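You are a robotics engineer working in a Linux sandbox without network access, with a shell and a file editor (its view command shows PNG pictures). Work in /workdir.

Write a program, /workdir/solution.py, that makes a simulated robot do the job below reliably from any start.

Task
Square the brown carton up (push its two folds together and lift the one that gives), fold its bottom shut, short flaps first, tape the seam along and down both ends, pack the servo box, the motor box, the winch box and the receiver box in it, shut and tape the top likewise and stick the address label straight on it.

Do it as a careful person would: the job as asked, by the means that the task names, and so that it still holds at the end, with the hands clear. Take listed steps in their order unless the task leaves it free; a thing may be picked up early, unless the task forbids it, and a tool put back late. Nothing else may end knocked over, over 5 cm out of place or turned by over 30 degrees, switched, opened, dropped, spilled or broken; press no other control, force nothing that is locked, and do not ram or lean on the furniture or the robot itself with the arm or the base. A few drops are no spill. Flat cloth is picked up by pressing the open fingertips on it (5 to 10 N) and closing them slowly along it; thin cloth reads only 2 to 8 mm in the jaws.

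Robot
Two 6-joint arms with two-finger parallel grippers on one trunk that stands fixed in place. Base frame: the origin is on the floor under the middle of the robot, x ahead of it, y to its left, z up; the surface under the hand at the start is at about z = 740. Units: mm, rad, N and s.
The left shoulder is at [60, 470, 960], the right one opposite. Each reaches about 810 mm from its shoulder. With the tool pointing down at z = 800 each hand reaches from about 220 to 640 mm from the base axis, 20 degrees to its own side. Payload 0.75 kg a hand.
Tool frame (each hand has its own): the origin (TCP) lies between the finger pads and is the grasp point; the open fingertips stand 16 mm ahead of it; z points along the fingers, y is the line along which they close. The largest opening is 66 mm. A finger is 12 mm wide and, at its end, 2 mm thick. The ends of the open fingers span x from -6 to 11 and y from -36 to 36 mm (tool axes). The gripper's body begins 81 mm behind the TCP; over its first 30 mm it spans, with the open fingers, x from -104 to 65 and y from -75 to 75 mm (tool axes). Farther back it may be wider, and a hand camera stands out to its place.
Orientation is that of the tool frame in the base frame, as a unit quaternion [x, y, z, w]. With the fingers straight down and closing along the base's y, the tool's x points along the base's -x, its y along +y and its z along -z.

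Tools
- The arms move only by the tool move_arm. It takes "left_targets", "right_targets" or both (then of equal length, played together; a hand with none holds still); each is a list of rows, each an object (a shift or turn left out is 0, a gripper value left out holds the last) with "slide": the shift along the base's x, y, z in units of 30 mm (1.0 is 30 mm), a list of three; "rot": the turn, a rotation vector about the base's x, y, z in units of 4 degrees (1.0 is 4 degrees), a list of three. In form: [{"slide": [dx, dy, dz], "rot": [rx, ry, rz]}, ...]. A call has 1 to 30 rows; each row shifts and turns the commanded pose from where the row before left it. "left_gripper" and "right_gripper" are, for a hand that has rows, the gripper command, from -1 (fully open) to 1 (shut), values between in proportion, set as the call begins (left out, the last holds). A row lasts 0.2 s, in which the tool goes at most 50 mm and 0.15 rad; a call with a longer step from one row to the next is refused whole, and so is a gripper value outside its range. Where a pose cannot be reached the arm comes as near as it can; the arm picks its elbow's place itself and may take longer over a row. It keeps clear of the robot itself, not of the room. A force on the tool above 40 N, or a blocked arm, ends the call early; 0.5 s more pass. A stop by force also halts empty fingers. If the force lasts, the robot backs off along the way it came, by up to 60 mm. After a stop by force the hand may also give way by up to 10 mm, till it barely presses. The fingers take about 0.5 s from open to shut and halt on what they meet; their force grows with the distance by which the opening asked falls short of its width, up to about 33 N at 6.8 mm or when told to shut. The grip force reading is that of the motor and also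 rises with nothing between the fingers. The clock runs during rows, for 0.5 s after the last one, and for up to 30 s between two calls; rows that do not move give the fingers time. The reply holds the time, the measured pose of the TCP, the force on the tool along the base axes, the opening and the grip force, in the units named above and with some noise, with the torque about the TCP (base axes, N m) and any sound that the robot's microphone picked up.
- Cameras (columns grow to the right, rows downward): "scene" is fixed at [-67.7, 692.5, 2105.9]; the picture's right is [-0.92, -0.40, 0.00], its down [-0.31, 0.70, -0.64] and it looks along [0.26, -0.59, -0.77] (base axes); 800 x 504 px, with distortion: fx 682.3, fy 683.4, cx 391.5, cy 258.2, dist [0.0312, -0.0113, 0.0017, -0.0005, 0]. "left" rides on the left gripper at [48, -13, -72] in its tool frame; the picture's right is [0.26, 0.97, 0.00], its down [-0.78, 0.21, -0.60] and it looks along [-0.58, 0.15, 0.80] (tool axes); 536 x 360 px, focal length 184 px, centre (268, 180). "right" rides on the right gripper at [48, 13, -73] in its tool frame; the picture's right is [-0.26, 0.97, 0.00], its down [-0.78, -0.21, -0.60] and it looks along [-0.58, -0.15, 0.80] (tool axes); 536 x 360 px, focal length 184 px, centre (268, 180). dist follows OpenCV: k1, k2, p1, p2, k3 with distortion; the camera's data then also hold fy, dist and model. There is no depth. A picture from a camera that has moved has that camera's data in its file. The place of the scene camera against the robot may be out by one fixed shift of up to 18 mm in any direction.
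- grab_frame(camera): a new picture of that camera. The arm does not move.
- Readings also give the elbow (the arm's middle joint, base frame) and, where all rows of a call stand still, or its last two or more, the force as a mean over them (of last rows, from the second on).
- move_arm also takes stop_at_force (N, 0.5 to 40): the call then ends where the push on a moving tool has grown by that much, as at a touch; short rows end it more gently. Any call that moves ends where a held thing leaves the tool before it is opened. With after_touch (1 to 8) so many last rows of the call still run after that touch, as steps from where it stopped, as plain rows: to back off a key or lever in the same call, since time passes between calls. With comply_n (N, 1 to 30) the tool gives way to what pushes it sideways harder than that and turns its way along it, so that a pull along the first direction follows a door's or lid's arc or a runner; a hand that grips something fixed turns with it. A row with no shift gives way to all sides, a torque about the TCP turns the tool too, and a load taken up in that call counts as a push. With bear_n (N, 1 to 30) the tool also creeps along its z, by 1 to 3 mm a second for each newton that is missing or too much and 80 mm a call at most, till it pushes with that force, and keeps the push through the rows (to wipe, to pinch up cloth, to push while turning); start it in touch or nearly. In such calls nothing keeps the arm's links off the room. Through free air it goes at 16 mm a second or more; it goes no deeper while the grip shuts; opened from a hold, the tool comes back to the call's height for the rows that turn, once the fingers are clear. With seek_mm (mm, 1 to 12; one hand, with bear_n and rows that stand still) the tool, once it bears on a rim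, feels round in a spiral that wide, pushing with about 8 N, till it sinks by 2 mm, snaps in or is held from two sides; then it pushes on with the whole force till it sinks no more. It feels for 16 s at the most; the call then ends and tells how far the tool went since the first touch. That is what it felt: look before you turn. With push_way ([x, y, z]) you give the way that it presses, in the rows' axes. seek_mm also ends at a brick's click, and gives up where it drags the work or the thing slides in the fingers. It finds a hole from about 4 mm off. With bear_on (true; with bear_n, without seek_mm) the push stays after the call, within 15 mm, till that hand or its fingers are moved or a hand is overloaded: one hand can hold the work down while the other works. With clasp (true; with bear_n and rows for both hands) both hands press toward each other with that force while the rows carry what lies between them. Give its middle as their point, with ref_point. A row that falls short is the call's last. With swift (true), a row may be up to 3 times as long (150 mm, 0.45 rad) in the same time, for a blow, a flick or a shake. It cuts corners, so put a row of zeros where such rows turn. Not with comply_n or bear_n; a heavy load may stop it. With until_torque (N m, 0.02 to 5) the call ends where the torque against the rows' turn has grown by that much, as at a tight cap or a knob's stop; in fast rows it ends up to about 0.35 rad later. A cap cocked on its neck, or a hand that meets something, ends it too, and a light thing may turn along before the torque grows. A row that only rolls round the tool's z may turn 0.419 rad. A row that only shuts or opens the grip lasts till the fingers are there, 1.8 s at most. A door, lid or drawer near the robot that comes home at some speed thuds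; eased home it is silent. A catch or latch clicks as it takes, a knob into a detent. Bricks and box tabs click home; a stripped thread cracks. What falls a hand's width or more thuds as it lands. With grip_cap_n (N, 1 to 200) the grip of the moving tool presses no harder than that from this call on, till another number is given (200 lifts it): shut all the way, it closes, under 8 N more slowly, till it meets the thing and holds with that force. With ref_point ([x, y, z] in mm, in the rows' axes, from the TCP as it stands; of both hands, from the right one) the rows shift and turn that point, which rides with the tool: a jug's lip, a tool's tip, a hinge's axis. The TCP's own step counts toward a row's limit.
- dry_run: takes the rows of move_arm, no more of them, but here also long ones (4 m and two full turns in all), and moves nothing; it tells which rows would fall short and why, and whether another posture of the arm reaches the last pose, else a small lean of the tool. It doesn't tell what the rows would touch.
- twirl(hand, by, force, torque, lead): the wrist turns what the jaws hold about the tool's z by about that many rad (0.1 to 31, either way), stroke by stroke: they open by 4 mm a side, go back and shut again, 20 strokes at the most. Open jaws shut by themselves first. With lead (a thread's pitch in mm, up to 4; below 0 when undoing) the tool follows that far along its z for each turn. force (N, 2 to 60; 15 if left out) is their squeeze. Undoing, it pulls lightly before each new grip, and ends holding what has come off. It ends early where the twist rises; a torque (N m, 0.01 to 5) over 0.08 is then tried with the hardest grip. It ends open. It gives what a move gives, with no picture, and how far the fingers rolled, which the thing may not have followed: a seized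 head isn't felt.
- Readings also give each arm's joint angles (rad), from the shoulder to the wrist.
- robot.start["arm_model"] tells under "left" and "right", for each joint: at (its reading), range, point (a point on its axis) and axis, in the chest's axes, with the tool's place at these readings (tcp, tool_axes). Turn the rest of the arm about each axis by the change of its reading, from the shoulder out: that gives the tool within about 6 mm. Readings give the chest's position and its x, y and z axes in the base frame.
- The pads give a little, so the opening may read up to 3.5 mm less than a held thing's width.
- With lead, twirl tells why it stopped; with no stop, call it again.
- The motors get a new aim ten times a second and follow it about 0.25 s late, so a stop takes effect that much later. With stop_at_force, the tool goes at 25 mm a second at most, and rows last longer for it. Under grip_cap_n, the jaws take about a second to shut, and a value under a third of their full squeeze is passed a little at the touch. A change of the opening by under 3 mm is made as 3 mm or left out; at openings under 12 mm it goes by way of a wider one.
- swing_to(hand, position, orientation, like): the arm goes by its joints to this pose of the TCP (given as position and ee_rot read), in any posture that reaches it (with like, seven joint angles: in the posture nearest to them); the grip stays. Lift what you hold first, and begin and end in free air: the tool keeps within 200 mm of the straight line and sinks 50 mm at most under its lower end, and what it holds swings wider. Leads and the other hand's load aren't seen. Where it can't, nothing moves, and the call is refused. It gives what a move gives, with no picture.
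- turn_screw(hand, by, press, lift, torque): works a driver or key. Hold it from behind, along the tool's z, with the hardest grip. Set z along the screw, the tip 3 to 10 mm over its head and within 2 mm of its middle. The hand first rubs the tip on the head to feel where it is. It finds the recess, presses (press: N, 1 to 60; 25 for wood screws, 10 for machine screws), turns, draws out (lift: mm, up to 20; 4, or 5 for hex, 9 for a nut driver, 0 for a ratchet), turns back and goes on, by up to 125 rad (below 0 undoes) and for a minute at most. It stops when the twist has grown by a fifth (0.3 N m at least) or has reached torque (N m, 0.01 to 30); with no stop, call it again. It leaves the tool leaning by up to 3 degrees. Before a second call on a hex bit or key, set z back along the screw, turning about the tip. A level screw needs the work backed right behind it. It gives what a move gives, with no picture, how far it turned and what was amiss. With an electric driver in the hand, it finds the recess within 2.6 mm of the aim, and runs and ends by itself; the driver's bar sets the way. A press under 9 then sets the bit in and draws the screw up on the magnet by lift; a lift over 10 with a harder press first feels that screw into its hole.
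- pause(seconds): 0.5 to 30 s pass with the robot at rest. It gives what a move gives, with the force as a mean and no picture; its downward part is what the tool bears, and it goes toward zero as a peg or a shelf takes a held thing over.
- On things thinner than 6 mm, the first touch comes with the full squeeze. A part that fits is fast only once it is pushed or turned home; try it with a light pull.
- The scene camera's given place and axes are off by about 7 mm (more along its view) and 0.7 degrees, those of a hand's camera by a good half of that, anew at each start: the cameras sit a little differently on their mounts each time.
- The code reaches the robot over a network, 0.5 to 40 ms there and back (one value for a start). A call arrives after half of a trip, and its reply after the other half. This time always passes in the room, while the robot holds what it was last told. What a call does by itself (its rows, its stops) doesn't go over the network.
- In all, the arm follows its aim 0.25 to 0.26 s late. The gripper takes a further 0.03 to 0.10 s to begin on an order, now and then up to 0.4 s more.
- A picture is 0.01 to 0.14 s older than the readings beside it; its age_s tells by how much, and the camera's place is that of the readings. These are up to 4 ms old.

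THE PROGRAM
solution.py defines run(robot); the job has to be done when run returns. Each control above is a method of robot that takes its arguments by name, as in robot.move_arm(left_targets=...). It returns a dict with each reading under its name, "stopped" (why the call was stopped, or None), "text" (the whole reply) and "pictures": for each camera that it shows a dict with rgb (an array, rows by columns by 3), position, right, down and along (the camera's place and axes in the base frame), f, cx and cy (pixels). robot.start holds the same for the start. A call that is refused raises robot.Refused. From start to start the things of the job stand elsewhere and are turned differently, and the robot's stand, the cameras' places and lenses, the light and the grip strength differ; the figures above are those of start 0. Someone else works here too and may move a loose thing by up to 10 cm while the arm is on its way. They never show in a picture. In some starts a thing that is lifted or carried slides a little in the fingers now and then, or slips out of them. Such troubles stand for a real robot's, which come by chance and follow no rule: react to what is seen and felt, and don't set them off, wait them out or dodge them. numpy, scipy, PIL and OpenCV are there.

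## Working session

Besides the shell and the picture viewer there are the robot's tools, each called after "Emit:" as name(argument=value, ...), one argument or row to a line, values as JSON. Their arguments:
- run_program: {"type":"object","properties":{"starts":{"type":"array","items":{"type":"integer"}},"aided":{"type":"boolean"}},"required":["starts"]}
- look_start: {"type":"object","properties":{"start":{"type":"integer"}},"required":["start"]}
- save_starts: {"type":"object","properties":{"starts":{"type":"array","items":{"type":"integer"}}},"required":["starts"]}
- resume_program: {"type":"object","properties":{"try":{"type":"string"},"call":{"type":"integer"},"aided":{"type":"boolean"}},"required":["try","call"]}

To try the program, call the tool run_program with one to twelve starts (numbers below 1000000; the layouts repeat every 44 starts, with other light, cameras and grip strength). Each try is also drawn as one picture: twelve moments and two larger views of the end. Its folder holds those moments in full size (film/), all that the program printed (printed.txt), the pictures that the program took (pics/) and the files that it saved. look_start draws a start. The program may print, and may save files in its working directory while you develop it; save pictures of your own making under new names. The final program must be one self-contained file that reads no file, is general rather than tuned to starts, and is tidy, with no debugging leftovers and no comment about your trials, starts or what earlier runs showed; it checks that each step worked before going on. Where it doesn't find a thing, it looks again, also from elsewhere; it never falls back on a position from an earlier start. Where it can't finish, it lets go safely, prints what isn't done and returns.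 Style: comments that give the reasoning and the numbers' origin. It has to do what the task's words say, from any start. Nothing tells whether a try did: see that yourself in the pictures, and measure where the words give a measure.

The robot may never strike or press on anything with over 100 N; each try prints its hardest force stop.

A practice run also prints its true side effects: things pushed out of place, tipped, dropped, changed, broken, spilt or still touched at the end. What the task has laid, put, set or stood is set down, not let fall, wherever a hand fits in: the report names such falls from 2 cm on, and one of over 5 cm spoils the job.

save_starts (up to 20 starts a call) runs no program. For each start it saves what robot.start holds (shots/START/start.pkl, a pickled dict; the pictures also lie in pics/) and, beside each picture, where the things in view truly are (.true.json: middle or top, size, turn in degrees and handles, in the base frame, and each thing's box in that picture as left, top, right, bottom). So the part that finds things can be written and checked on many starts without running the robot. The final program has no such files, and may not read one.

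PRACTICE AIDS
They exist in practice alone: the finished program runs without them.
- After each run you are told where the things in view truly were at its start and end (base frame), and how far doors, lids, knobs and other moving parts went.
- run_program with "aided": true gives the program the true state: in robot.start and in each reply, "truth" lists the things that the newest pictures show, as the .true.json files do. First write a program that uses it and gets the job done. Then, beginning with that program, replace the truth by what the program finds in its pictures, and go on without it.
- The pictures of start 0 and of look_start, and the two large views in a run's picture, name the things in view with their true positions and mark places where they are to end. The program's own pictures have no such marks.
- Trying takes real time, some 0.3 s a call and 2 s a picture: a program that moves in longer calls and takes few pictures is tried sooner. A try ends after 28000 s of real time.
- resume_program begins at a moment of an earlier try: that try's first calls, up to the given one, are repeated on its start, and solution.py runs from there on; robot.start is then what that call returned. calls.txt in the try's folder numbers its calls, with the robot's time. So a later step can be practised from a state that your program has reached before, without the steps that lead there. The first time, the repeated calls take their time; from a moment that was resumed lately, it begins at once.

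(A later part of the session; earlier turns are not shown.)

```bash
cd /workdir; sed -n 420,921p src/p8_steps.py
```

```text
        leave_flaps(job, job.left)
        job.carton = job.carton.folded({first: 36 * RAD})
        check(job.left, 20, 75)
    hold_seam(job)
    check(job.right, 80, 80)


# ---------------------------------------------------------------- taping

ROLLER = vec(141.5, -50.5, 0)
GUN_BALLS = np.array([(x, -18, 0, 22) for x in (-135, -100, -65, -30)]
                     + [(40, 7, 0, 58), (100, -40, 0, 30), (135, -45, 0, 28)], float)
SLANT = 12
END, TOP = LONG / 2 + CARD + 12, 14.5      # where the roller's middle is when it touches an end wall or the top


def gun_grip(slant, cant=0):
    """At the root of the handle, next to the gun's weight. The fingers meet its lower edges, and it swivels about these.

    With the fingers slanted away from the roller, the wrist stays well bent along the seam.
    """
    return placed((2, 0, 12), rx(cant * RAD) @ ry(slant * RAD) @ DOWN @ rz(np.pi), (-47.5, -18.7, -14))


def gun_way(job, gun, held):
    """The ways up with the lying gun and down again; `held` is the hand's pose on the gun in the air.

    Lifted flat, the gun would swivel in the jaws under its weight. So it is first rolled on to its
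    edge, with its nose on the table, which also sets the slant. The wrist is already turned over as
    for taping; it reaches the handle only with the fingers pointing forward.
    """
    right, nose = job.right, ROLLER - (0, 12, 26)
    room, loaded = Blocks(job.carton.blocks() + [job.wall]), right.holding(GUN_BALLS, held.inv())
    for aside, cant, slant, yaw, drag in product((25, 65, 105), (0, 4, 8, 12), (-12, -20, -5), (-25, -40), (0, 70, 140)):
        grip = gun @ gun_grip(slant, cant)
        way = [grip @ Pose((0, 0, -60)), grip]
        for roll, moved, slanted in ((cant, 0, 0), (20, 0.3, 0.1), (35, 0.7, 0.5), (46, 1, 1), (58, 1, 1)):
            R = rz(moved * (yaw * RAD - gun.yaw)) @ gun.R @ ry(4 * moved * RAD) @ rx(roll * RAD)
            hand = gun_grip(slant).toward(held, slanted)
            at = vec(*grip.p[:2], TABLE + 3) + moved * vec(-drag, aside, 0) + Z * (R @ (hand.p - nose))[2]
            way.append(Pose(at, R @ hand.R))
        way.append(way[-1].shifted(Z * 130))
        track = right.traced(right.inverse(way[0])[1], between(way))
        if (track and min(map(joint_room, track)) > 0.12 and max(q[4] for q in track) < -0.4 and min(map(right.slack, way)) > 18
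                and min(room.clearance(loaded.balls(q)) for q in track[3:]) > -job.leeway):
            return Plan(right, way, track[0], 0), Plan(right, way[::-1], track[-1], 0)
    raise Trouble('the right hand does not reach the tape gun')


@patient
def take_gun(job):
    body, right, gun = job.body, job.right, job.pose('tape gun')
    body.hands({right: OPEN})
    path, = job.confirm('tape gun', job.enter(gun_way(job, gun, gun_grip(SLANT))[0]))
    body.go(right, path[1], step=10, within=2, grips={right: 56})
    body.go(right, path[2], step=3, grips={right: 0}, rest=3)
    if not 17 < right.width < 27:
        raise Trouble('the tape gun is not in the jaws')
    job.origin.setdefault('tape gun', job.pose('tape gun'))
    job.take('tape gun', right, GUN_BALLS, gun_grip(SLANT).inv())
    body.carry(right, path[3:-1], step=7)
    body.carry(right, path[-1:], step=12)
    job.track('tape gun', job.glance('tape gun'), 3)


def put_gun_back(job):
    """Sets the gun down the way that it was taken up. It may have slid in the jaws, so it is looked at on the way."""
    body, right, place = job.body, job.right, job.origin['tape gun']
    for _ in range(2):
        job.track('tape gun', job.glance('tape gun'), 4)
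        path = job.enter(gun_way(job, place, job.held['tape gun'][1].inv())[1]).path
    body.carry(right, path[1:2], step=10)
    body.push(right, path[2:-2], step=7)
    body.go(right, path[-2], step=2, grips={right: 40}, rest=2)
    job.leave('tape gun', place)
    body.go(right, path[-1].shifted(Z * 30), step=12, grips={right: 56})


def return_gun(job):
    take_gun(job)
    put_gun_back(job)


def aimed(job, angle, x, z):
    """The tool's pose with the roller at (x, z) of the rim, and the gun pointing `angle` down from the seam."""
    K = job.carton.rim
    return placed(ROLLER, K.R @ ry(angle * RAD) @ rx(np.pi / 2), K([x, 0, z])) @ job.held['tape gun'][1].inv()


def tape_plan(job):
    way = [aimed(job, *stop) for stop in ((130, END + 45, -66), (130, END + 28, -66), (130, END, TOP), (86, 100, TOP),
                                          (86, -END, TOP), (30, -END, 0), (30, -END, -45))]
    plan = job.plan(job.right, [way[:2]], beyond=way[2:])
    if min(abs(q[4]) for q in job.right.traced(plan.posture, between(way)) or [[0] * 6]) < 0.25:
        raise Trouble('the wrist would come straight along the seam')
    return plan


def run_tape(job, plan):
    """One strip: up the right end, along the seam and down the left end.

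    A stop is the gun's angle and the roller's x and z. The gun twists in the jaws like a spring, so
    held aslant to the card it evens out the roller's push. The tape takes from about 4 N on.
    """
    body, left, right = job.body, job.left, job.right
    aside = 0

    def roll(way, force, *stops, step=7):
        """Gives what was heard. The push takes the soft arm off the seam by some 10 mm, which is made up for."""
        nonlocal aside
        K = job.carton.rim
        body.push(right, [aimed(job, *stop).shifted(-aside * K.R[:, 1]) for stop in stops], step=step,
                  bear_n=force, push_way=(K.R @ way).tolist())
        aside = np.clip(aside + K.local(job.pose('tape gun')(ROLLER))[1], -16, 16)
        return body.reply.get('heard', '')

    def free(way, *stops):
        """Off the card. The push has left the arm's aim some 18 mm inside it, which is taken back first."""
        nonlocal aside
        right.lag, aside = np.zeros(6), 0
        body.carry(right, [right.pose.shifted(job.carton.rim.R @ way * -18)], within=None, step=7)
        for stop in stops:
            body.carry(right, [aimed(job, *stop)], step=7, within=3)

    job.enter(plan)
    views = job.glance('carton')
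    job.track('carton', views, 4)
    job.track('tape gun', views, 3)
    body.carry(right, [aimed(job, 130, END + 28, -66), aimed(job, 130, END + 3, -66)], step=10)
    job.unchecked = True
    # The push builds up slowly, so the roller first stands for two seconds.
    roll(-X, 5, *[(130, END, -66)] * 10)
    roll(-X, 5, (130, END, 4), step=4)
    # The roller has to be well over the edge before it is pressed down, or it drops behind it and jams.
    free(-X, (120, END + 3, TOP + 4), (86, END - 31, TOP + 3))
    roll(-Z, 5.5, *[(86, END - 31, TOP)] * 7)
    for x in (65, 20, -20):
        roll(-Z, 5.5, (86, x, TOP))
    if right.width > 27:
        raise Trouble('the roller has jammed')

    # The tape now holds the flaps. The left hand makes way, and holds the carton beside the seam.
    K = job.carton.rim
    job.lift_off(left)
    pin_down(job, K, ((-70, 62), (-50, 62)), leans((-60, -75, -90), (45, 55, 65), (0, 180), K.R))
    for x in (-70, 14 - END):
        roll(-Z, 5.5, (86, x, TOP))
    free(-Z, (70, 8 - END, TOP + 4), (45, -END - 4, TOP), (30, -END - 3, -2))
    roll(X, 5.5, *[(30, -END, -2)] * 10)
    # The twist takes the roller 25 mm lower than it is asked to go.
    roll(X, 5.5, (30, -END, -34), step=3)
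    # Tipped forward, the gun brings its blade on to the tape.
    for angle in (40, 48, 54, 60, 66):
        if 'snap' in roll(X, 4, (angle, -END, -34), step=5):
            break
    free(X, (55, -END - 30, -38), (55, -END - 40, 40))
    body.carry(right, [aimed(job, 75, -END - 40, 110)], step=15)
    job.lift_off(left)
    retreat(body, left, Z * 35)


def pin_down(job, top, spots, axes=None):
    """The left fingertips press on one of these spots of a level face, and stay there.

    They lie side by side; one under the other, the lower one's thin end would dig into the card.
    """
    job.body.hands({job.left: 0})
    paths = [[placed(TIP, R, top([x, y, z])) for z in (35, 7)] for x, y in spots
             for R in axes or leans((-55, -80, -105), (40, 52, 64), (0, 180))]
    job.body.go(job.left, job.reach(job.left, paths, job.everything(), []).path[1], step=8, within=2)
    job.bear(job.left, 20)


def tape_shows(job, view):
    """For three spots down each end and twelve along the seam: whether the view shows tape on them."""
    spots = [(side * (LONG + CARD) / 2, z) for side in (-1, 1) for z in (-12, -26, -40)] + [(x, CARD) for x in range(-110, 111, 20)]
    points = job.carton.rim([[(x, y, z) for y in (-12, 12, -40, 40)] for x, z in spots])
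    pixels, depth = view.pixels(points), view.camera().local(points)[..., 2]
    clear = (np.abs(view.cast(job.things(), pixels.reshape(-1, 2))[0].reshape(depth.shape) - depth) < 12) & (sampled(view.clear, pixels) > 0.99)
    looks = sampled(cv2.blur(view.image, (3, 3)), pixels)
    orange, light = tint(looks).sum(-1), looks[..., 0]
    # Tape is more orange than the card beside it by 0.2 to 0.7, bare card by under 0.06. Only tape glares.
    return clear.all(1) & ((orange[:, :2].min(1) - orange[:, 2:].mean(1) > 0.12) | (light[:, :2].min(1) > 1.15 * light[:, 2:].max(1)))


def check_tape(job):
    """The hands look at the ends and the seam till tape has shown all along."""
    K, shown, before = job.carton.rim, np.zeros(18, bool), job.carton
    job.carton = before.folded(dict.fromkeys(before.upper_flaps, np.pi / 2))
    job.taped.add(before.up)
    for (x, z, tilts, aside), arm in product(((115, -15, (45, 55), 20), (40, 0, (15, 30), 0), (115, -15, (40, 60), 45)), job.body.arms):
        inward = K.yaw / RAD + 180 * (arm is job.right) - aside
        try:
            view = job.look(arm, K([-arm.side * x, 0, z]), (inward - 15, inward, inward + 15), tilts, (210, 270), gaze=10)
        except Trouble:
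            continue
        job.track('carton', [view], 3)
        shown |= tape_shows(job, view)
        if shown.all():
            break
    job.unchecked = False
    # A gap in the strip is two spots long at the least; a single one may have been hidden.
    if shown[:6].all() and shown[6:].sum() > 10:
        job.sealed.add(before.up)
    elif shown[6:].sum() < 6:
        job.taped.remove(before.up)
        job.carton = before


def shut_and_tape(job):
    fold_shut(job)
    for attempt in range(3):
        try:
            take_gun(job)
            plan = tape_plan(job)
            break
        except Trouble:
            if attempt == 2:
                raise
            let_go(job, job.right)
    run_tape(job, plan)
    put_gun_back(job)


# ---------------------------------------------------------------- turning the carton over

@patient
def slide_shut(job, place, yaw):
    """Both open hands clasp the shut carton's ends and take it along the table."""
    body = job.body
    line = job.carton.rim @ Pose((0, 0, -26))
    end = Pose(vec(*place, line.p[2]), rz(yaw - np.pi / 2))
    way = [line.toward(end, t) for t in (0, 0.33, 0.67, 1)]
    body.hands({arm: OPEN for arm in body.arms})
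    plans = []
    for arm in body.arms:
        side, options = -arm.side, []
        for face, tilt, aslant in product((1, -1), (80, 70, 60, 50), (0, 18)):
            R = rx(side * aslant * RAD) @ ry(-side * tilt * RAD) @ frame(-side * X, y=face * Y)
            tool = placed(TIP, R, (side * (LONG / 2 + 10), 0, 0))
            off = tool.shifted(X * side * 14)
            options.append([way[0] @ off @ Pose((0, 0, -35)), way[0] @ off] + [step @ tool for step in way] + [end @ off])
        plans.append(job.reach(arm, options))
    paths = dict(zip(body.arms, job.confirm('carton', *plans)))
    body.move({arm: path[1:3] for arm, path in paths.items()}, step=8)
    if body.move({arm: path[2:3] * 8 + path[3:-1] for arm, path in paths.items()}, step=12, press=body.arms, clasp=True, bear_n=3):
        raise Trouble('the hands were stopped while they held the carton')
    job.carton = job.carton.moved(end @ line.inv())
    for arm in body.arms:
        arm.lag = np.zeros(6)
    body.move({arm: path[-1:] for arm, path in paths.items()}, step=6)
    for arm in body.arms:
        retreat(body, arm, -60 * arm.pose.R[:, 2])


@patient
def lay_down(job, place):
    """Takes the near flap that the carton stands on by its right end, and lays the carton on its far wall.

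    No other part of the shut carton fits the jaws. The inner finger pushes the short flap aside
    and wedges between the two, so the carton is pinned down while it goes in and comes out.
    """
    body, left, right = job.body, job.left, job.right
    carton = job.carton
    K = carton.rim
    edge = vec(*K([0, WIDE / 2 + CARD / 2, 0])[:2], TABLE)
    paths = []
    for yaw, tilt in product((5, -5, 15), (24, 30)):
        way = tumbled(carton, edge, K.R[:, 1], place, yaw * RAD, ((5, 0.05), (20, 0.25), (45, 0.6), (70, 0.9), (90, 1)))
        grip = Pose(vec(*K([LONG / 2 - 8, -WIDE / 2, 0])[:2], TABLE + 42), K.R @ ry(-tilt * RAD) @ frame(-X, x=-Z))
        held = [step.pose @ carton.pose.inv() @ grip for step in way]
        paths.append([grip @ Pose((0, 0, -60)), grip @ Pose((0, 0, -40)), grip] + held + [held[-1] @ Pose((0, 0, -60))])
    body.hands({right: 34})
    plan = job.reach(right, paths)
    path, = job.confirm('carton', plan)
    pin_down(job, job.carton.rim, [(-85, -62)])
    body.go(right, path[1], step=10, within=2)
    body.go(right, path[2], step=4, within=3)
    pinch_flaps(job, right)
    job.lift_off(left)
    retreat(body, left, vec(-20, 150, 90))
    job.carton = job.carton.moved(path[-2] @ path[2].inv())
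    body.carry(right, path[3:-1], within=None, step=10)
    pin_down(job, Pose(job.carton.middle + Z * (WIDE + CARD) / 2, rz(job.carton.yaw)), [(-25, 85)])
    body.grip(right, 16)
    body.go(right, path[-1], step=6)
    job.lift_off(left)
    retreat(body, left, vec(-20, 190, 110))


# ---------------------------------------------------------------- packing

def height(box):
    return 2 * np.abs(box.pose.R[2]) @ box.half


def box_grips(box, slants):
    """Tool poses on a box, in its own frame. A slant leans the fingers toward the camera, about the jaws' line."""
    up = np.argmax(np.abs(box.pose.R[2]))
    point = box.pose.p + Z * max(box.half[up] - 14, 20 - box.half[up])
    return [box.pose.inv() @ Pose(point, frame(-Z, y=way * box.pose.R[:, k]) @ ry(slant * RAD))
            for k in range(3) if k != up and box.half[k] < 27 for way in (1, -1) for slant in slants]


def from_above(pose):
    return [pose.shifted(Z * 55), pose]


def free_slot(job):
    """The top of the lower of two stacks, in the rim's frame. The hand fits in only along the carton's middle line."""
    slots = [vec(54, 0, CARD - HIGH), vec(-54, 0, CARD - HIGH)]
    for name in job.packed:
        x, _, z = job.carton.rim.local(job.pose(name).p) + Z * height(job.block(name)) / 2
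        if z > slots[int(x < 0)][2]:
            slots[int(x < 0)] = vec(np.sign(x) * np.clip(abs(x), 44, 64), 0, z)
    return min(slots, key=lambda slot: round(slot[2]))


def into_carton(job, box, grip):
    """The ways in which the hand can bring a box to its slot: along its fingers, with its back toward the middle."""
    K, slot, hand = job.carton.rim, free_slot(job), box.pose @ grip
    under = Pose(box.pose.p - Z * height(box) / 2, frame(Z, y=hand.R[:, 1]))
    ends = [K @ Pose(slot, rz(flip)) @ under.inv() @ hand for flip in (0, np.pi)]
    return [[end.shifted(Z * 205 - K.R[:, 0] * slot[0] * 0.7), end] for end in ends]


def ease(plans):
    """How comfortable plans are, in mm of clearance; a nearly stretched arm counts as tight."""
    return min(min(plan.room, 3 + min(map(plan.arm.slack, plan.path)) / 8) for plan in plans)


def packing_plans(job, name, box):
    """The right hand's way to a box and from there into the carton."""
    others = job.room(without=[name]) + job.carton.blocks()

    def plans(grip):
        return (job.plan(job.right, [from_above(box.pose @ grip)], others, []),
                job.plan(job.right, into_carton(job, box, grip), job.everything(), [], enough=8))

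    return max(possible(plans, box_grips(box, (8, 15, 22, -24, -32))), key=ease)


def relay_plans(job, name):
    """The left hand's way to a box and from there to a spot where the right hand can take it."""
    box, board = job.block(name), job.block('board')
    others = job.room(without=[name]) + job.carton.blocks()
    long = box.pose.R[:, np.argmax(box.half * (np.abs(box.pose.R[2]) < 0.5))]
    R = rz(np.arctan(long[0] / long[1])) @ box.pose.R

    def plans(y):
        spot = vec(job.home['board'].p[0] - 60, y, TABLE)
        outside = np.max(np.abs(board.pose.local(spot)[:2]) - board.half[:2])
        there = Block(Pose(spot + Z * (height(box) / 2 + height(board) * (outside < 0)), R), 2 * box.half)
        if -25 < outside < 45 or any(np.linalg.norm((job.pose(n).p - spot)[:2]) < 85 for n in GOODS if n != name):
            raise Trouble('there is no free spot for the %s' % name)
        onward = ease(packing_plans(job, name, there))
        both = max(possible(lambda grip: [job.plan(job.left, [from_above(b.pose @ grip)], others, []) for b in (box, there)],
                            box_grips(box, (0, 18, 32, -18, -32, -45))), key=ease)
        return min(onward, ease(both)) - abs(y) / 200, both

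    return max(possible(plans, np.arange(-125, 101, 25)), key=lambda found: found[0])[1]


def put_box_back(job, name):
    arm, pose = job.held[name]
    grip = job.origin[name] @ pose.inv()
    travel(job.body, arm, grip.shifted(Z * 55), job.everything(), margin=15, within=2)
    set_box_down(job, name, grip.shifted(Z * 55), grip)


def set_box_down(job, name, above, end):
    body, arm = job.body, job.held[name][0]
    body.carry(arm, [end.toward(above, 0.5)], step=12)
    body.carry(arm, [end.shifted(Z * 6)], step=10)
    job.touch(arm)
    job.leave(name)
    body.grip(arm, min(OPEN, arm.width + 15))
    arm.lag = np.zeros(6)
    body.go(arm, end.toward(above, 0.5), above, step=12)


def carry_box(job, name, take, put):
    """Picks a box up and sets it down, along two planned paths."""
    body, arm, box = job.body, take.arm, job.block(name)
    if put.room < -job.leeway:
        raise Trouble('there is no room to put the %s down' % name)
    width = 2 * np.abs(take.path[1].R[:, 1] @ box.pose.R) @ box.half
    (above, grip), = job.confirm(name, job.enter(take))
    body.go(arm, grip, step=10, within=2)
    if not width - 6 < body.grip(arm, width - 7) < width + 3:
        raise Trouble('the %s is not in the jaws' % name)
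    job.origin[name] = job.pose(name)
    job.take(name, arm, np.array([[0, 0, 0, np.linalg.norm(box.half) - 6]]), take.path[1].inv() @ box.pose)
    body.carry(arm, [above], step=10)
    job.enter(put)
    above, end = job.confirm('carton', put)[0] if arm is job.right else put.path
    job.track(name, job.glance(name), 3)
    set_box_down(job, name, above, end)


@patient
def pack_box(job, name):
    """What the right hand cannot reach with ease, the left one first brings nearer."""
    job.body.hands({arm: OPEN for arm in job.body.arms})
    try:
        plans = packing_plans(job, name, job.block(name))
    except Trouble:
        plans = None
    if plans and ease(plans) > (6 if name in job.origin else 9.5) - 2 * job.leeway:
        carry_box(job, name, *plans)
    else:
        job.park(job.right)
        carry_box(job, name, *relay_plans(job, name))
        retreat(job.body, job.left, vec(-20, 170, 130))


# ---------------------------------------------------------------- the label

LABEL = SIZES['label'][0]
BITE = 14.0      # how far the fingertips reach over the label's end
LABEL_BALLS = np.array([(x, y, -x / 6, 11) for x in (20, 60, 100) for y in (-30, 0, 30)])


def label_place(job):
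    """The middle of the left top flap, along the seam."""
    return job.carton.rim @ Pose((0, WIDE / 4, CARD))


def laying(job, grip):
    """The way down, for a hand's pose on the label's near end. The far end lands first and then stays where it is."""
    third, slope, poses = LABEL / 3, 32 * RAD, []
    for droop, above in ((46, 25), (46, 0), (30, 0), (15, 0), (0, 0)):
        near = third * (2 * ry(droop * RAD) + ry(slope)) @ -X + (LABEL / 2, 0, above)
        poses.append(label_place(job) @ Pose(near, ry(slope)) @ grip)
    return poses


@patient
def take_label(job):
    """Pinches the end that stands out of the feeder, and draws the label off."""
    body, left, feeder = job.body, job.left, job.pose('feeder')

    def plans(grip):
        low, shut = (feeder @ Pose((x - LABEL / 2, 0, z), ry(25 * RAD)) @ grip for x, z in ((1, 6), (3, 16)))
        take = [low.shifted(-feeder.R[:, 0] * 40), low, shut, shut.shifted(feeder.R @ vec(-100, 0, 70))]
        return job.plan(left, [take], job.everything(), []), job.plan(left, [laying(job, grip)]), grip

    grips = [placed(TIP, R, (BITE, 0, 0)) for R in leans((0, -15, -30), [90], (90, 270))]
    take, _, grip = max(possible(plans, grips), key=lambda found: ease(found[:2]))
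    body.hands({left: 22})
    path, = job.confirm('feeder', job.enter(take))
    body.go(left, path[1], step=6, within=1.5)
    body.go(left, path[2], step=3, grips={left: 0}, rest=3)
    job.take('loose label', left, LABEL_BALLS, grip.inv())
    body.go(left, path[3], step=6)


@patient
def stick_label(job):
    """The right fingertips stick the label's far end down, the left hand lets go, and the rest is pressed on."""
    body, left, right = job.body, job.left, job.right

    def hover():
        return job.reach(left, [laying(job, job.held['loose label'][1].inv())])

    job.confirm('carton', hover())
    # The label is too thin to be felt in the jaws, and the left camera sees only its edge.
    views = [job.look(right, label_place(job)([0, 0, 50]), (110, 140, 170), (25, 45), (200, 260)), job.see('scene')]
    job.track('carton', views, 3)
    match = job.track('loose label', views, 4)
    if match.shown > 25 and match.part < 0.2:
        job.forget('loose label')
        raise Trouble('the label is not in the jaws')
    path, K = hover().path, label_place(job)
    body.go(left, path[1], step=5, within=1.5)
    body.go(left, *path[2:], step=4, within=1.5)
    job.forget('loose label')
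    job.packed['label'] = job.carton.pose.inv() @ K
    body.hands({right: 0})
    press_label(job, 1)
    body.go(left, path[-1].shifted(Z * 5), step=2, grips={left: 13}, rest=3)
    body.go(left, path[-1].shifted(K.R @ vec(-30, 0, 9)), step=4)
    retreat(body, left, K.R @ vec(-30, 0, 60), vec(0, 120, 60))
    press_on(job, (0, -1))


def press_label(job, third):
    """Leaves the right fingertips pressing on one of the label's thirds."""
    spot = job.pose('label') @ Pose((third * LABEL / 3, 0, 0))
    plan = job.reach(job.right, [[placed(TIP, R, spot([0, 0, z])) for z in (30, 5)]
                                 for R in leans((40, 70, 100), (0, 15, 30), (0, 90, 180, 270))])
    job.body.go(job.right, plan.path[1], step=8, within=2)
    job.bear(job.right, 8)


def press_on(job, thirds):
    job.body.hands({job.right: 0})
    for third in thirds:
        if job.right.bearing:
            job.lift_off(job.right)
        press_label(job, third)
    job.lift_off(job.right)
```

```bash
cd /workdir; cat src/p2_arm.py; cat src/p9_run.py
```

```text
# ---------------------------------------------------------------- moving

class Trouble(Exception):
    """A step cannot be done or did not work."""


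# The joints as fitted to their readings: springs that sag under the arm's weight, with a friction
# that lets them trail their aim, the more so the more they carry.
STIFF = vec(215, 215, 215, 80, 165, 80)      # N m a radian
WEIGHTS = vec(9.7, 3.8, 2.7)                 # N at elbow, wrist and tool
FRICTION, LOAD_FRICTION = vec(0.18, 0.69, 0.32, 0.16, 0.25, 0.21) * RAD, 0.41
ROWS = 30                                    # the most in one call
OPEN = 66.0


@lru_cache(maxsize=None)
def hand_balls(width):
    """The gripper as balls (x, y, z, radius) in the tool frame, from its data and its pictures."""
    balls = []
    for s in (1, -1):
        for z, half_x, r, gap in ((14.5, 4, 1.5, 0), (8, 5, 3, 0), (-3, 7, 4.5, 1), (-14, 8, 6.5, 2),
                                  (-27, 10, 9, 3), (-42, 14, 11, 4), (-56, 17, 11, 5), (-70, 14, 11, 5)):
            balls += [(2 + x, s * (width / 2 + gap + r), z, r) for x in (-half_x, half_x)]
    balls += [(x, y, -91, 13) for x in (-12, 12) for y in np.linspace(-64, 64, 7)]       # rail
    balls += [(52, y, -82, 15) for y in (-12, 12)]                                       # camera
    balls += [(x, y, z, r) for x, z, r in ((-45, -128, 14), (-70, -128, 17), (-88, -118, 17), (-95, -107, 11))
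              for y in (r - 25, 25 - r)]                                                 # its stalk
    balls += [(0, 0, z, 30) for z in (-125, -160, -195)]                                 # wrist
    return np.array(balls, float)


class Arm(Links):
    def __init__(self, hand):
        super().__init__(hand)
        self.told = Links(hand)        # the arm as the robot takes it to be
        self.offset = np.zeros(6)      # true joint angle minus its reading
        self.lag = np.zeros(6)         # aim minus reading, but for the sag
        self.goal = None               # the true pose last asked for
        self.asked = OPEN              # the opening last asked for
        self.load = None               # balls round what it holds, in the tool frame
        self.bearing = False           # whether it was left pressing down

    def correct(self, errors):
        """Takes in the errors of its six readings (degrees) and of its shoulder's pose."""
        self.offset, self.shoulder = errors[:6] * RAD, self.told.shoulder @ nudge(errors[6:])
        return self

    def holding(self, balls=None, pose=Pose()):
        """The arm as it stands now, bare or with the balls of a thing at a pose in its tool frame."""
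        arm = copy(self)
        arm.load = None if balls is None else np.column_stack([pose(balls[:, :3]), balls[:, 3]])
        return arm

    def read(self, reply):
        self.q = np.array(reply[self.hand + '_joint angles'])[[0, 1, 3, 4, 5, 6]]
        self.width = reply[self.hand + '_gripper_width']

    @property
    def joints(self):
        return self.q + self.offset

    @property
    def pose(self):
        return self.forward(self.joints)

    def balls(self, q=None):
        """Hand, load and links as balls in the base frame."""
        tool, elbow, wrist = self.chain(self.joints if q is None else q)
        own = hand_balls(round(self.width))
        own = own if self.load is None else np.vstack([own, self.load])
        t = np.linspace(0.1, 1, 7)[:, None]
        links = np.vstack([wrist + t * (elbow - wrist), elbow + t[:5] * (self.shoulder.p - elbow)])
        return np.vstack([np.column_stack([tool(own[:, :3]), own[:, 3]]), np.column_stack([links, [42.0] * len(links)])])

    def sag(self, q):
        """How far the arm's weight takes each joint past its aim."""
        def energy(q):
            tool, elbow, wrist = self.chain(q)
            return WEIGHTS @ (elbow[2], wrist[2], tool.p[2]) / 1000

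        return (energy(q) - np.array([energy(q + 1e-4 * e) for e in np.eye(6)])) / 1e-4 / STIFF

    def lead(self, lag, q):
        """The part of a lag that friction accounts for. A little too small a lead converges; too large a one would hunt."""
        most = 0.9 * (FRICTION + LOAD_FRICTION * np.abs(self.sag(q)))
        return np.clip(lag, -most, most)

    def braced(self, pose, force, standing=False):
        """What to ask of the soft arm so that it is at `pose` while its tips push with `force`.

        While the arm stands, friction carries the load on its three pitch joints.
        """
        q = self.follow(pose, self.joints)
        give = self.jacobian(q) @ force / 1000 / STIFF
        return self.forward(q + give * (vec(1, 0, 0, 1, 0, 1) if standing else 1))


class Body:
    """Both arms, commanded in true poses."""

    def __init__(self, robot):
        self.robot = robot
        self.left, self.right = self.arms = Arm('left'), Arm('right')
        self.take(robot.start)
        for arm in self.arms:
            arm.goal = arm.pose

    def take(self, reply):
        self.reply = reply
        for arm in self.arms:
            arm.read(reply)

    def call(self, control, **arguments):
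        try:
            self.take(getattr(self.robot, control)(**arguments))
        except self.robot.Refused as refusal:
            raise Trouble('the robot refused a move (%s)' % refusal)

    def other(self, arm):
        return self.right if arm is self.left else self.left

    def play(self, tracks, press=(), unled=(), grips=None, rest=0, **options):
        """Runs one pose or posture a row for each arm in `tracks`; tells why it stopped, or None.

        The aim is raised by the sag, and led by the friction in the way that each joint moves.
        An arm in `press` is meant to be held back by something, so its lag is taken as real. For
        a free arm any lag beyond the friction is a drift or a load, and is made up for.
        """
        count = max(len(t) for t in tracks.values())
        for first in range(0, count, ROWS - rest):
            call, aims = dict(options), {}
            for arm, track in tracks.items():
                q, lag = arm.q, arm.lag
                before = arm.told.forward(q + lag - arm.sag(q))
                rows = []
                for k in range(first, min(first + ROWS - rest, count)):
                    to = track[min(k, len(track) - 1)]
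                    arm.goal = to if isinstance(to, Pose) else arm.forward(to)
                    step = (arm.follow(to, q + arm.offset) if isinstance(to, Pose) else to) - arm.offset - q
                    q = q + step
                    lag = arm.lead(lag + 8 * step, q) * (arm not in unled)
                    aim = arm.told.forward(q + lag - arm.sag(q))
                    slide, rot = aim.p - before.p, turn_of(aim.R @ before.R.T)
                    # A row may go 50 mm and 0.15 rad; what is left over goes into the next one.
                    part = min(1, 49 / (np.linalg.norm(slide) + 1e-9), 0.147 / (np.linalg.norm(rot) + 1e-9))
                    before = before.toward(aim, part)
                    rows.append({'slide': (part * slide / 30).tolist(), 'rot': (part * rot / (4 * RAD)).tolist()})
                aims[arm] = arm.told.follow(before, q)
                call[arm.hand + '_targets'] = rows + [{'slide': [0, 0, 0]}] * rest
            for arm, width in (grips or {}).items():
                arm.asked = width
                call[arm.hand + '_gripper'] = float(np.clip(1 - 2 * width / OPEN, -1, 1))
            self.call('move_arm', **call)
            stopped = self.reply['stopped']
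            for arm, aim in aims.items():
                lag = aim - arm.q + arm.sag(arm.q)
                arm.lag = lag if arm in press else arm.lead(lag, arm.q)
                if stopped:      # the robot then aims at where it is
                    arm.goal, arm.lag = arm.pose, arm.sag(arm.q)
            if stopped:
                return stopped
        return None

    def move(self, paths, step=30.0, **options):
        """Straight pieces through the given poses, the arms keeping time with each other."""
        tracks = {arm: [] for arm in paths}
        at = {arm: arm.goal if arm in options.get('press', ()) else arm.pose for arm in paths}
        for k in range(max(len(p) for p in paths.values())):
            to = {arm: path[min(k, len(path) - 1)] for arm, path in paths.items()}
            gaps = [at[arm].gap(to[arm]) for arm in paths]
            n = int(np.ceil(max(1, *[max(d / step, a / min(0.12, step / 150)) for d, a in gaps])))
            for arm in paths:
                tracks[arm] += [at[arm].toward(to[arm], (i + 1) / n) for i in range(n)]
            at = to
        return self.play(tracks, **options)

    def go(self, arm, *path, within=None, **options):
        """Moves one arm; with `within` it then corrects till it is that near (mm)."""
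        stopped = self.move({arm: path}, **options)
        for _ in range(4 if within else 0):
            d, a = arm.pose.gap(path[-1])
            if stopped or (d < within and a < within / 150):
                break
            stopped = self.move({arm: [path[-1]]})
        return stopped

    def carry(self, arm, path, within=2, **options):
        """Moves a hand that holds something."""
        if self.go(arm, *path, within=within, **options):
            raise Trouble('the %s hand was stopped or lost its hold' % arm.hand)

    def push(self, arm, path, **options):
        """Moves one arm against something that holds it back."""
        if self.move({arm: path}, press=[arm], **options):
            raise Trouble('the %s hand was stopped' % arm.hand)

    def turn_wrist_over(self, arm):
        """Next to a straight wrist the tool's poses do not tell its two rolls apart, so this goes by the joints."""
        q = arm.q * vec(1, 1, 1, 1, -1, 1)
        to = arm.told.forward(q)
        self.call('swing_to', hand=arm.hand, position=to.p.tolist(), orientation=Rot.from_matrix(to.R).as_quat().tolist(),
                  like=np.insert(q, 2, 0).tolist())
        arm.goal, arm.lag = arm.pose, q - arm.q + arm.sag(arm.q)
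        if np.abs(q - arm.q).max() > 0.2:
            raise Trouble('the %s wrist does not turn over' % arm.hand)

    def hands(self, widths, **options):
        """Sets the openings while the arms stand still."""
        call = {}
        for arm, width in widths.items():
            if width != arm.asked or options:
                arm.asked = width
                call[arm.hand + '_targets'] = [{'slide': [0, 0, 0]}] * 3
                call[arm.hand + '_gripper'] = float(np.clip(1 - 2 * width / OPEN, -1, 1))
        if call:
            self.call('move_arm', **call, **options)

    def grip(self, arm, width, **options):
        self.hands({arm: width}, **options)
        return arm.width

# ---------------------------------------------------------------- the whole job

def let_go(job, arm):
    """Frees a hand after a step that went wrong, and takes it back the way that its fingers point."""
    body, name = job.body, next((name for name, (holder, _) in job.held.items() if holder is arm), None)
    if arm.bearing:
        job.lift_off(arm)
    arm.lag = np.zeros(6)
    if name == 'loose label':      # it would stick wherever it was put
        return retreat(body, arm, Z * 50)
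    if name and arm.width < max(10, arm.asked + 1.5):
        pose = job.pose(name)
        job.leave(name, Pose((*pose.p[:2], job.origin[name].p[2]), job.origin[name].R))
    if name in job.held:
        retreat(body, arm, Z * 120)
        put_box_back(job, name) if name in GOODS else put_gun_back(job)
    elif arm.pose.p[2] < TABLE + 300:
        if arm.width > arm.asked + 0.7:
            body.grip(arm, min(OPEN, arm.width + 20))
        retreat(body, arm, -55 * arm.pose.R[:, 2], Z * 70)


def free_hands(job):
    """Takes both hands out of the work and out of each other's way, as far as that can be done."""
    for action, arm in product((let_go, Job.park), (job.right, job.left)):
        for _ in range(3):
            try:
                action(job, arm)
                break
            except Trouble:
                pass


def pursue(job, next_step):
    """Does the step that the state of things calls for, and looks again, till there is none."""
    tried = Counter()
    while max(tried.values(), default=0) < 9:
        step = next_step
        try:
            step, *args = next_step(job, tried) or [None]
            if not step:
                return
            step(job, *args)
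            job.leeway = 3
        except Trouble as trouble:
            print('Once more, as %s.' % trouble)
            job.leeway += 1.5
            free_hands(job)
        tried[step] += 1
    raise Trouble('one of its steps fails again and again')


def surveying(job, tried):
    if not job.carton:
        return (Job.begin,)
    while job.unsure:
        job.find(job.unsure[-1])
        job.unsure.pop()
    job.home = dict(job.places)


def seen_carton(job):
    job.find('carton')
    return job.carton


def opening(job, tried):
    carton = seen_carton(job)
    if carton.shear < (6.5 if tried[open_carton] >= tried[crack_carton] else 4.2) * RAD:
        return (crack_carton, *((21, 0), (23, -3), (20, 2), (25, 0))[tried[crack_carton] % 4])
    if not carton.up:
        return (open_carton,) if carton.shear < 40 * RAD else (tip_up, 'bottom', tipping_place(job), TURNING_YAW)


def shutting(job, tried):
    if 'tape gun' in job.origin:
        job.find('tape gun', [job.right])
        if max(np.divide(job.pose('tape gun').gap(job.origin['tape gun']), (30, 18 * RAD))) > 1 and tried[return_gun] < 3:
            return (return_gun,)
        del job.origin['tape gun']
    carton, place = seen_carton(job), work_place(job)
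    if not carton.up:
        return (tip_up, 'top', place, WORK_YAW) if job.taped else opening(job, tried)
    if job.unchecked:
        return (check_tape,)
    if carton.up in job.sealed:
        return None
    if carton.up in job.taped and tried[check_tape] > 3:      # a fifth strip would not do what four have not done
        return print('The tape on the carton\'s %s could not be seen to be whole.' % carton.up)
    folds = [carton.fold(flap) for flap in carton.upper_flaps]
    if max(folds[2:]) > 22:
        return (shut_and_tape,) if carton.near(place, WORK_YAW, 28, 8) or tried[slide_shut] > 2 else (slide_shut, place, WORK_YAW)
    if not job.taped and (max(folds[:2]) < 15 or carton.shear < 76 * RAD):
        return square_up if carton.near(place, WORK_YAW, 60, 25) else shift_carton, place, WORK_YAW
    if carton.near(place, WORK_YAW, *((20, 6) if tried[shift_carton] < 3 else (30, 9))):
        return (shut_and_tape,)
    return shift_carton, place, WORK_YAW


def turning_over(job, tried):
    carton, place = seen_carton(job), turning_place(job)
    if carton.up == 'bottom':
        return (lay_down, place + (15, 0)) if carton.near(place, TURNING_YAW, 30, 10) else (slide_shut, place, TURNING_YAW)
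    if not carton.up:
        return tip_up, 'top', packing_place(job), PACKING_YAW
    if not carton.near(packing_place(job), PACKING_YAW, 25, 10):
        return shift_carton, packing_place(job), PACKING_YAW


def packing(name):
    def next_step(job, tried):
        job.find(name)
        if np.all(np.abs(job.carton.rim.local(job.pose(name).p)[:2]) < (LONG / 2, WIDE / 2)):
            job.packed[name] = job.carton.pose.inv() @ job.places.pop(name)
        else:
            return pack_box, name
    return next_step


def labelling(job, tried):
    seen_carton(job)
    if 'loose label' in job.held:
        return (stick_label,)
    if 'label' not in job.packed:
        job.find('feeder')
        return (take_label,)
    K = label_place(job)
    views = [job.look(job.right, K.p, (60, 100, 140), (10, 30), (220, 280)), job.see('scene')]
    job.track('carton', views, 3)
    # A part that still stands up does not show where it would lie.
    if job.track('label', views).part < 0.85 and tried[press_on] < 2:
        return press_on, (1, 0, -1)
    off, askew = label_place(job).gap(job.pose('label'))
    print('The label lies %.0f mm from the middle of its flap and %.0f degrees from straight.' % (off, askew / RAD))


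STAGES = ([('find the things', surveying), ('open the carton', opening), ('square it up, shut and tape its bottom', shutting),
           ('turn it over', turning_over)] + [('pack the ' + name, packing(name)) for name in GOODS]
          + [('shut and tape its top', shutting), ('stick the label on', labelling)])


def run(robot):
    job, stages = Job(robot), list(STAGES)
    try:
        while stages:
            pursue(job, stages[0][1])
            del stages[0]
    except Trouble as trouble:
        print('Stopped, as %s. Not done: %s.' % (trouble, '; '.join(what for what, _ in stages)))
    free_hands(job)
    job.body.hands({arm: OPEN for arm in job.body.arms})
```

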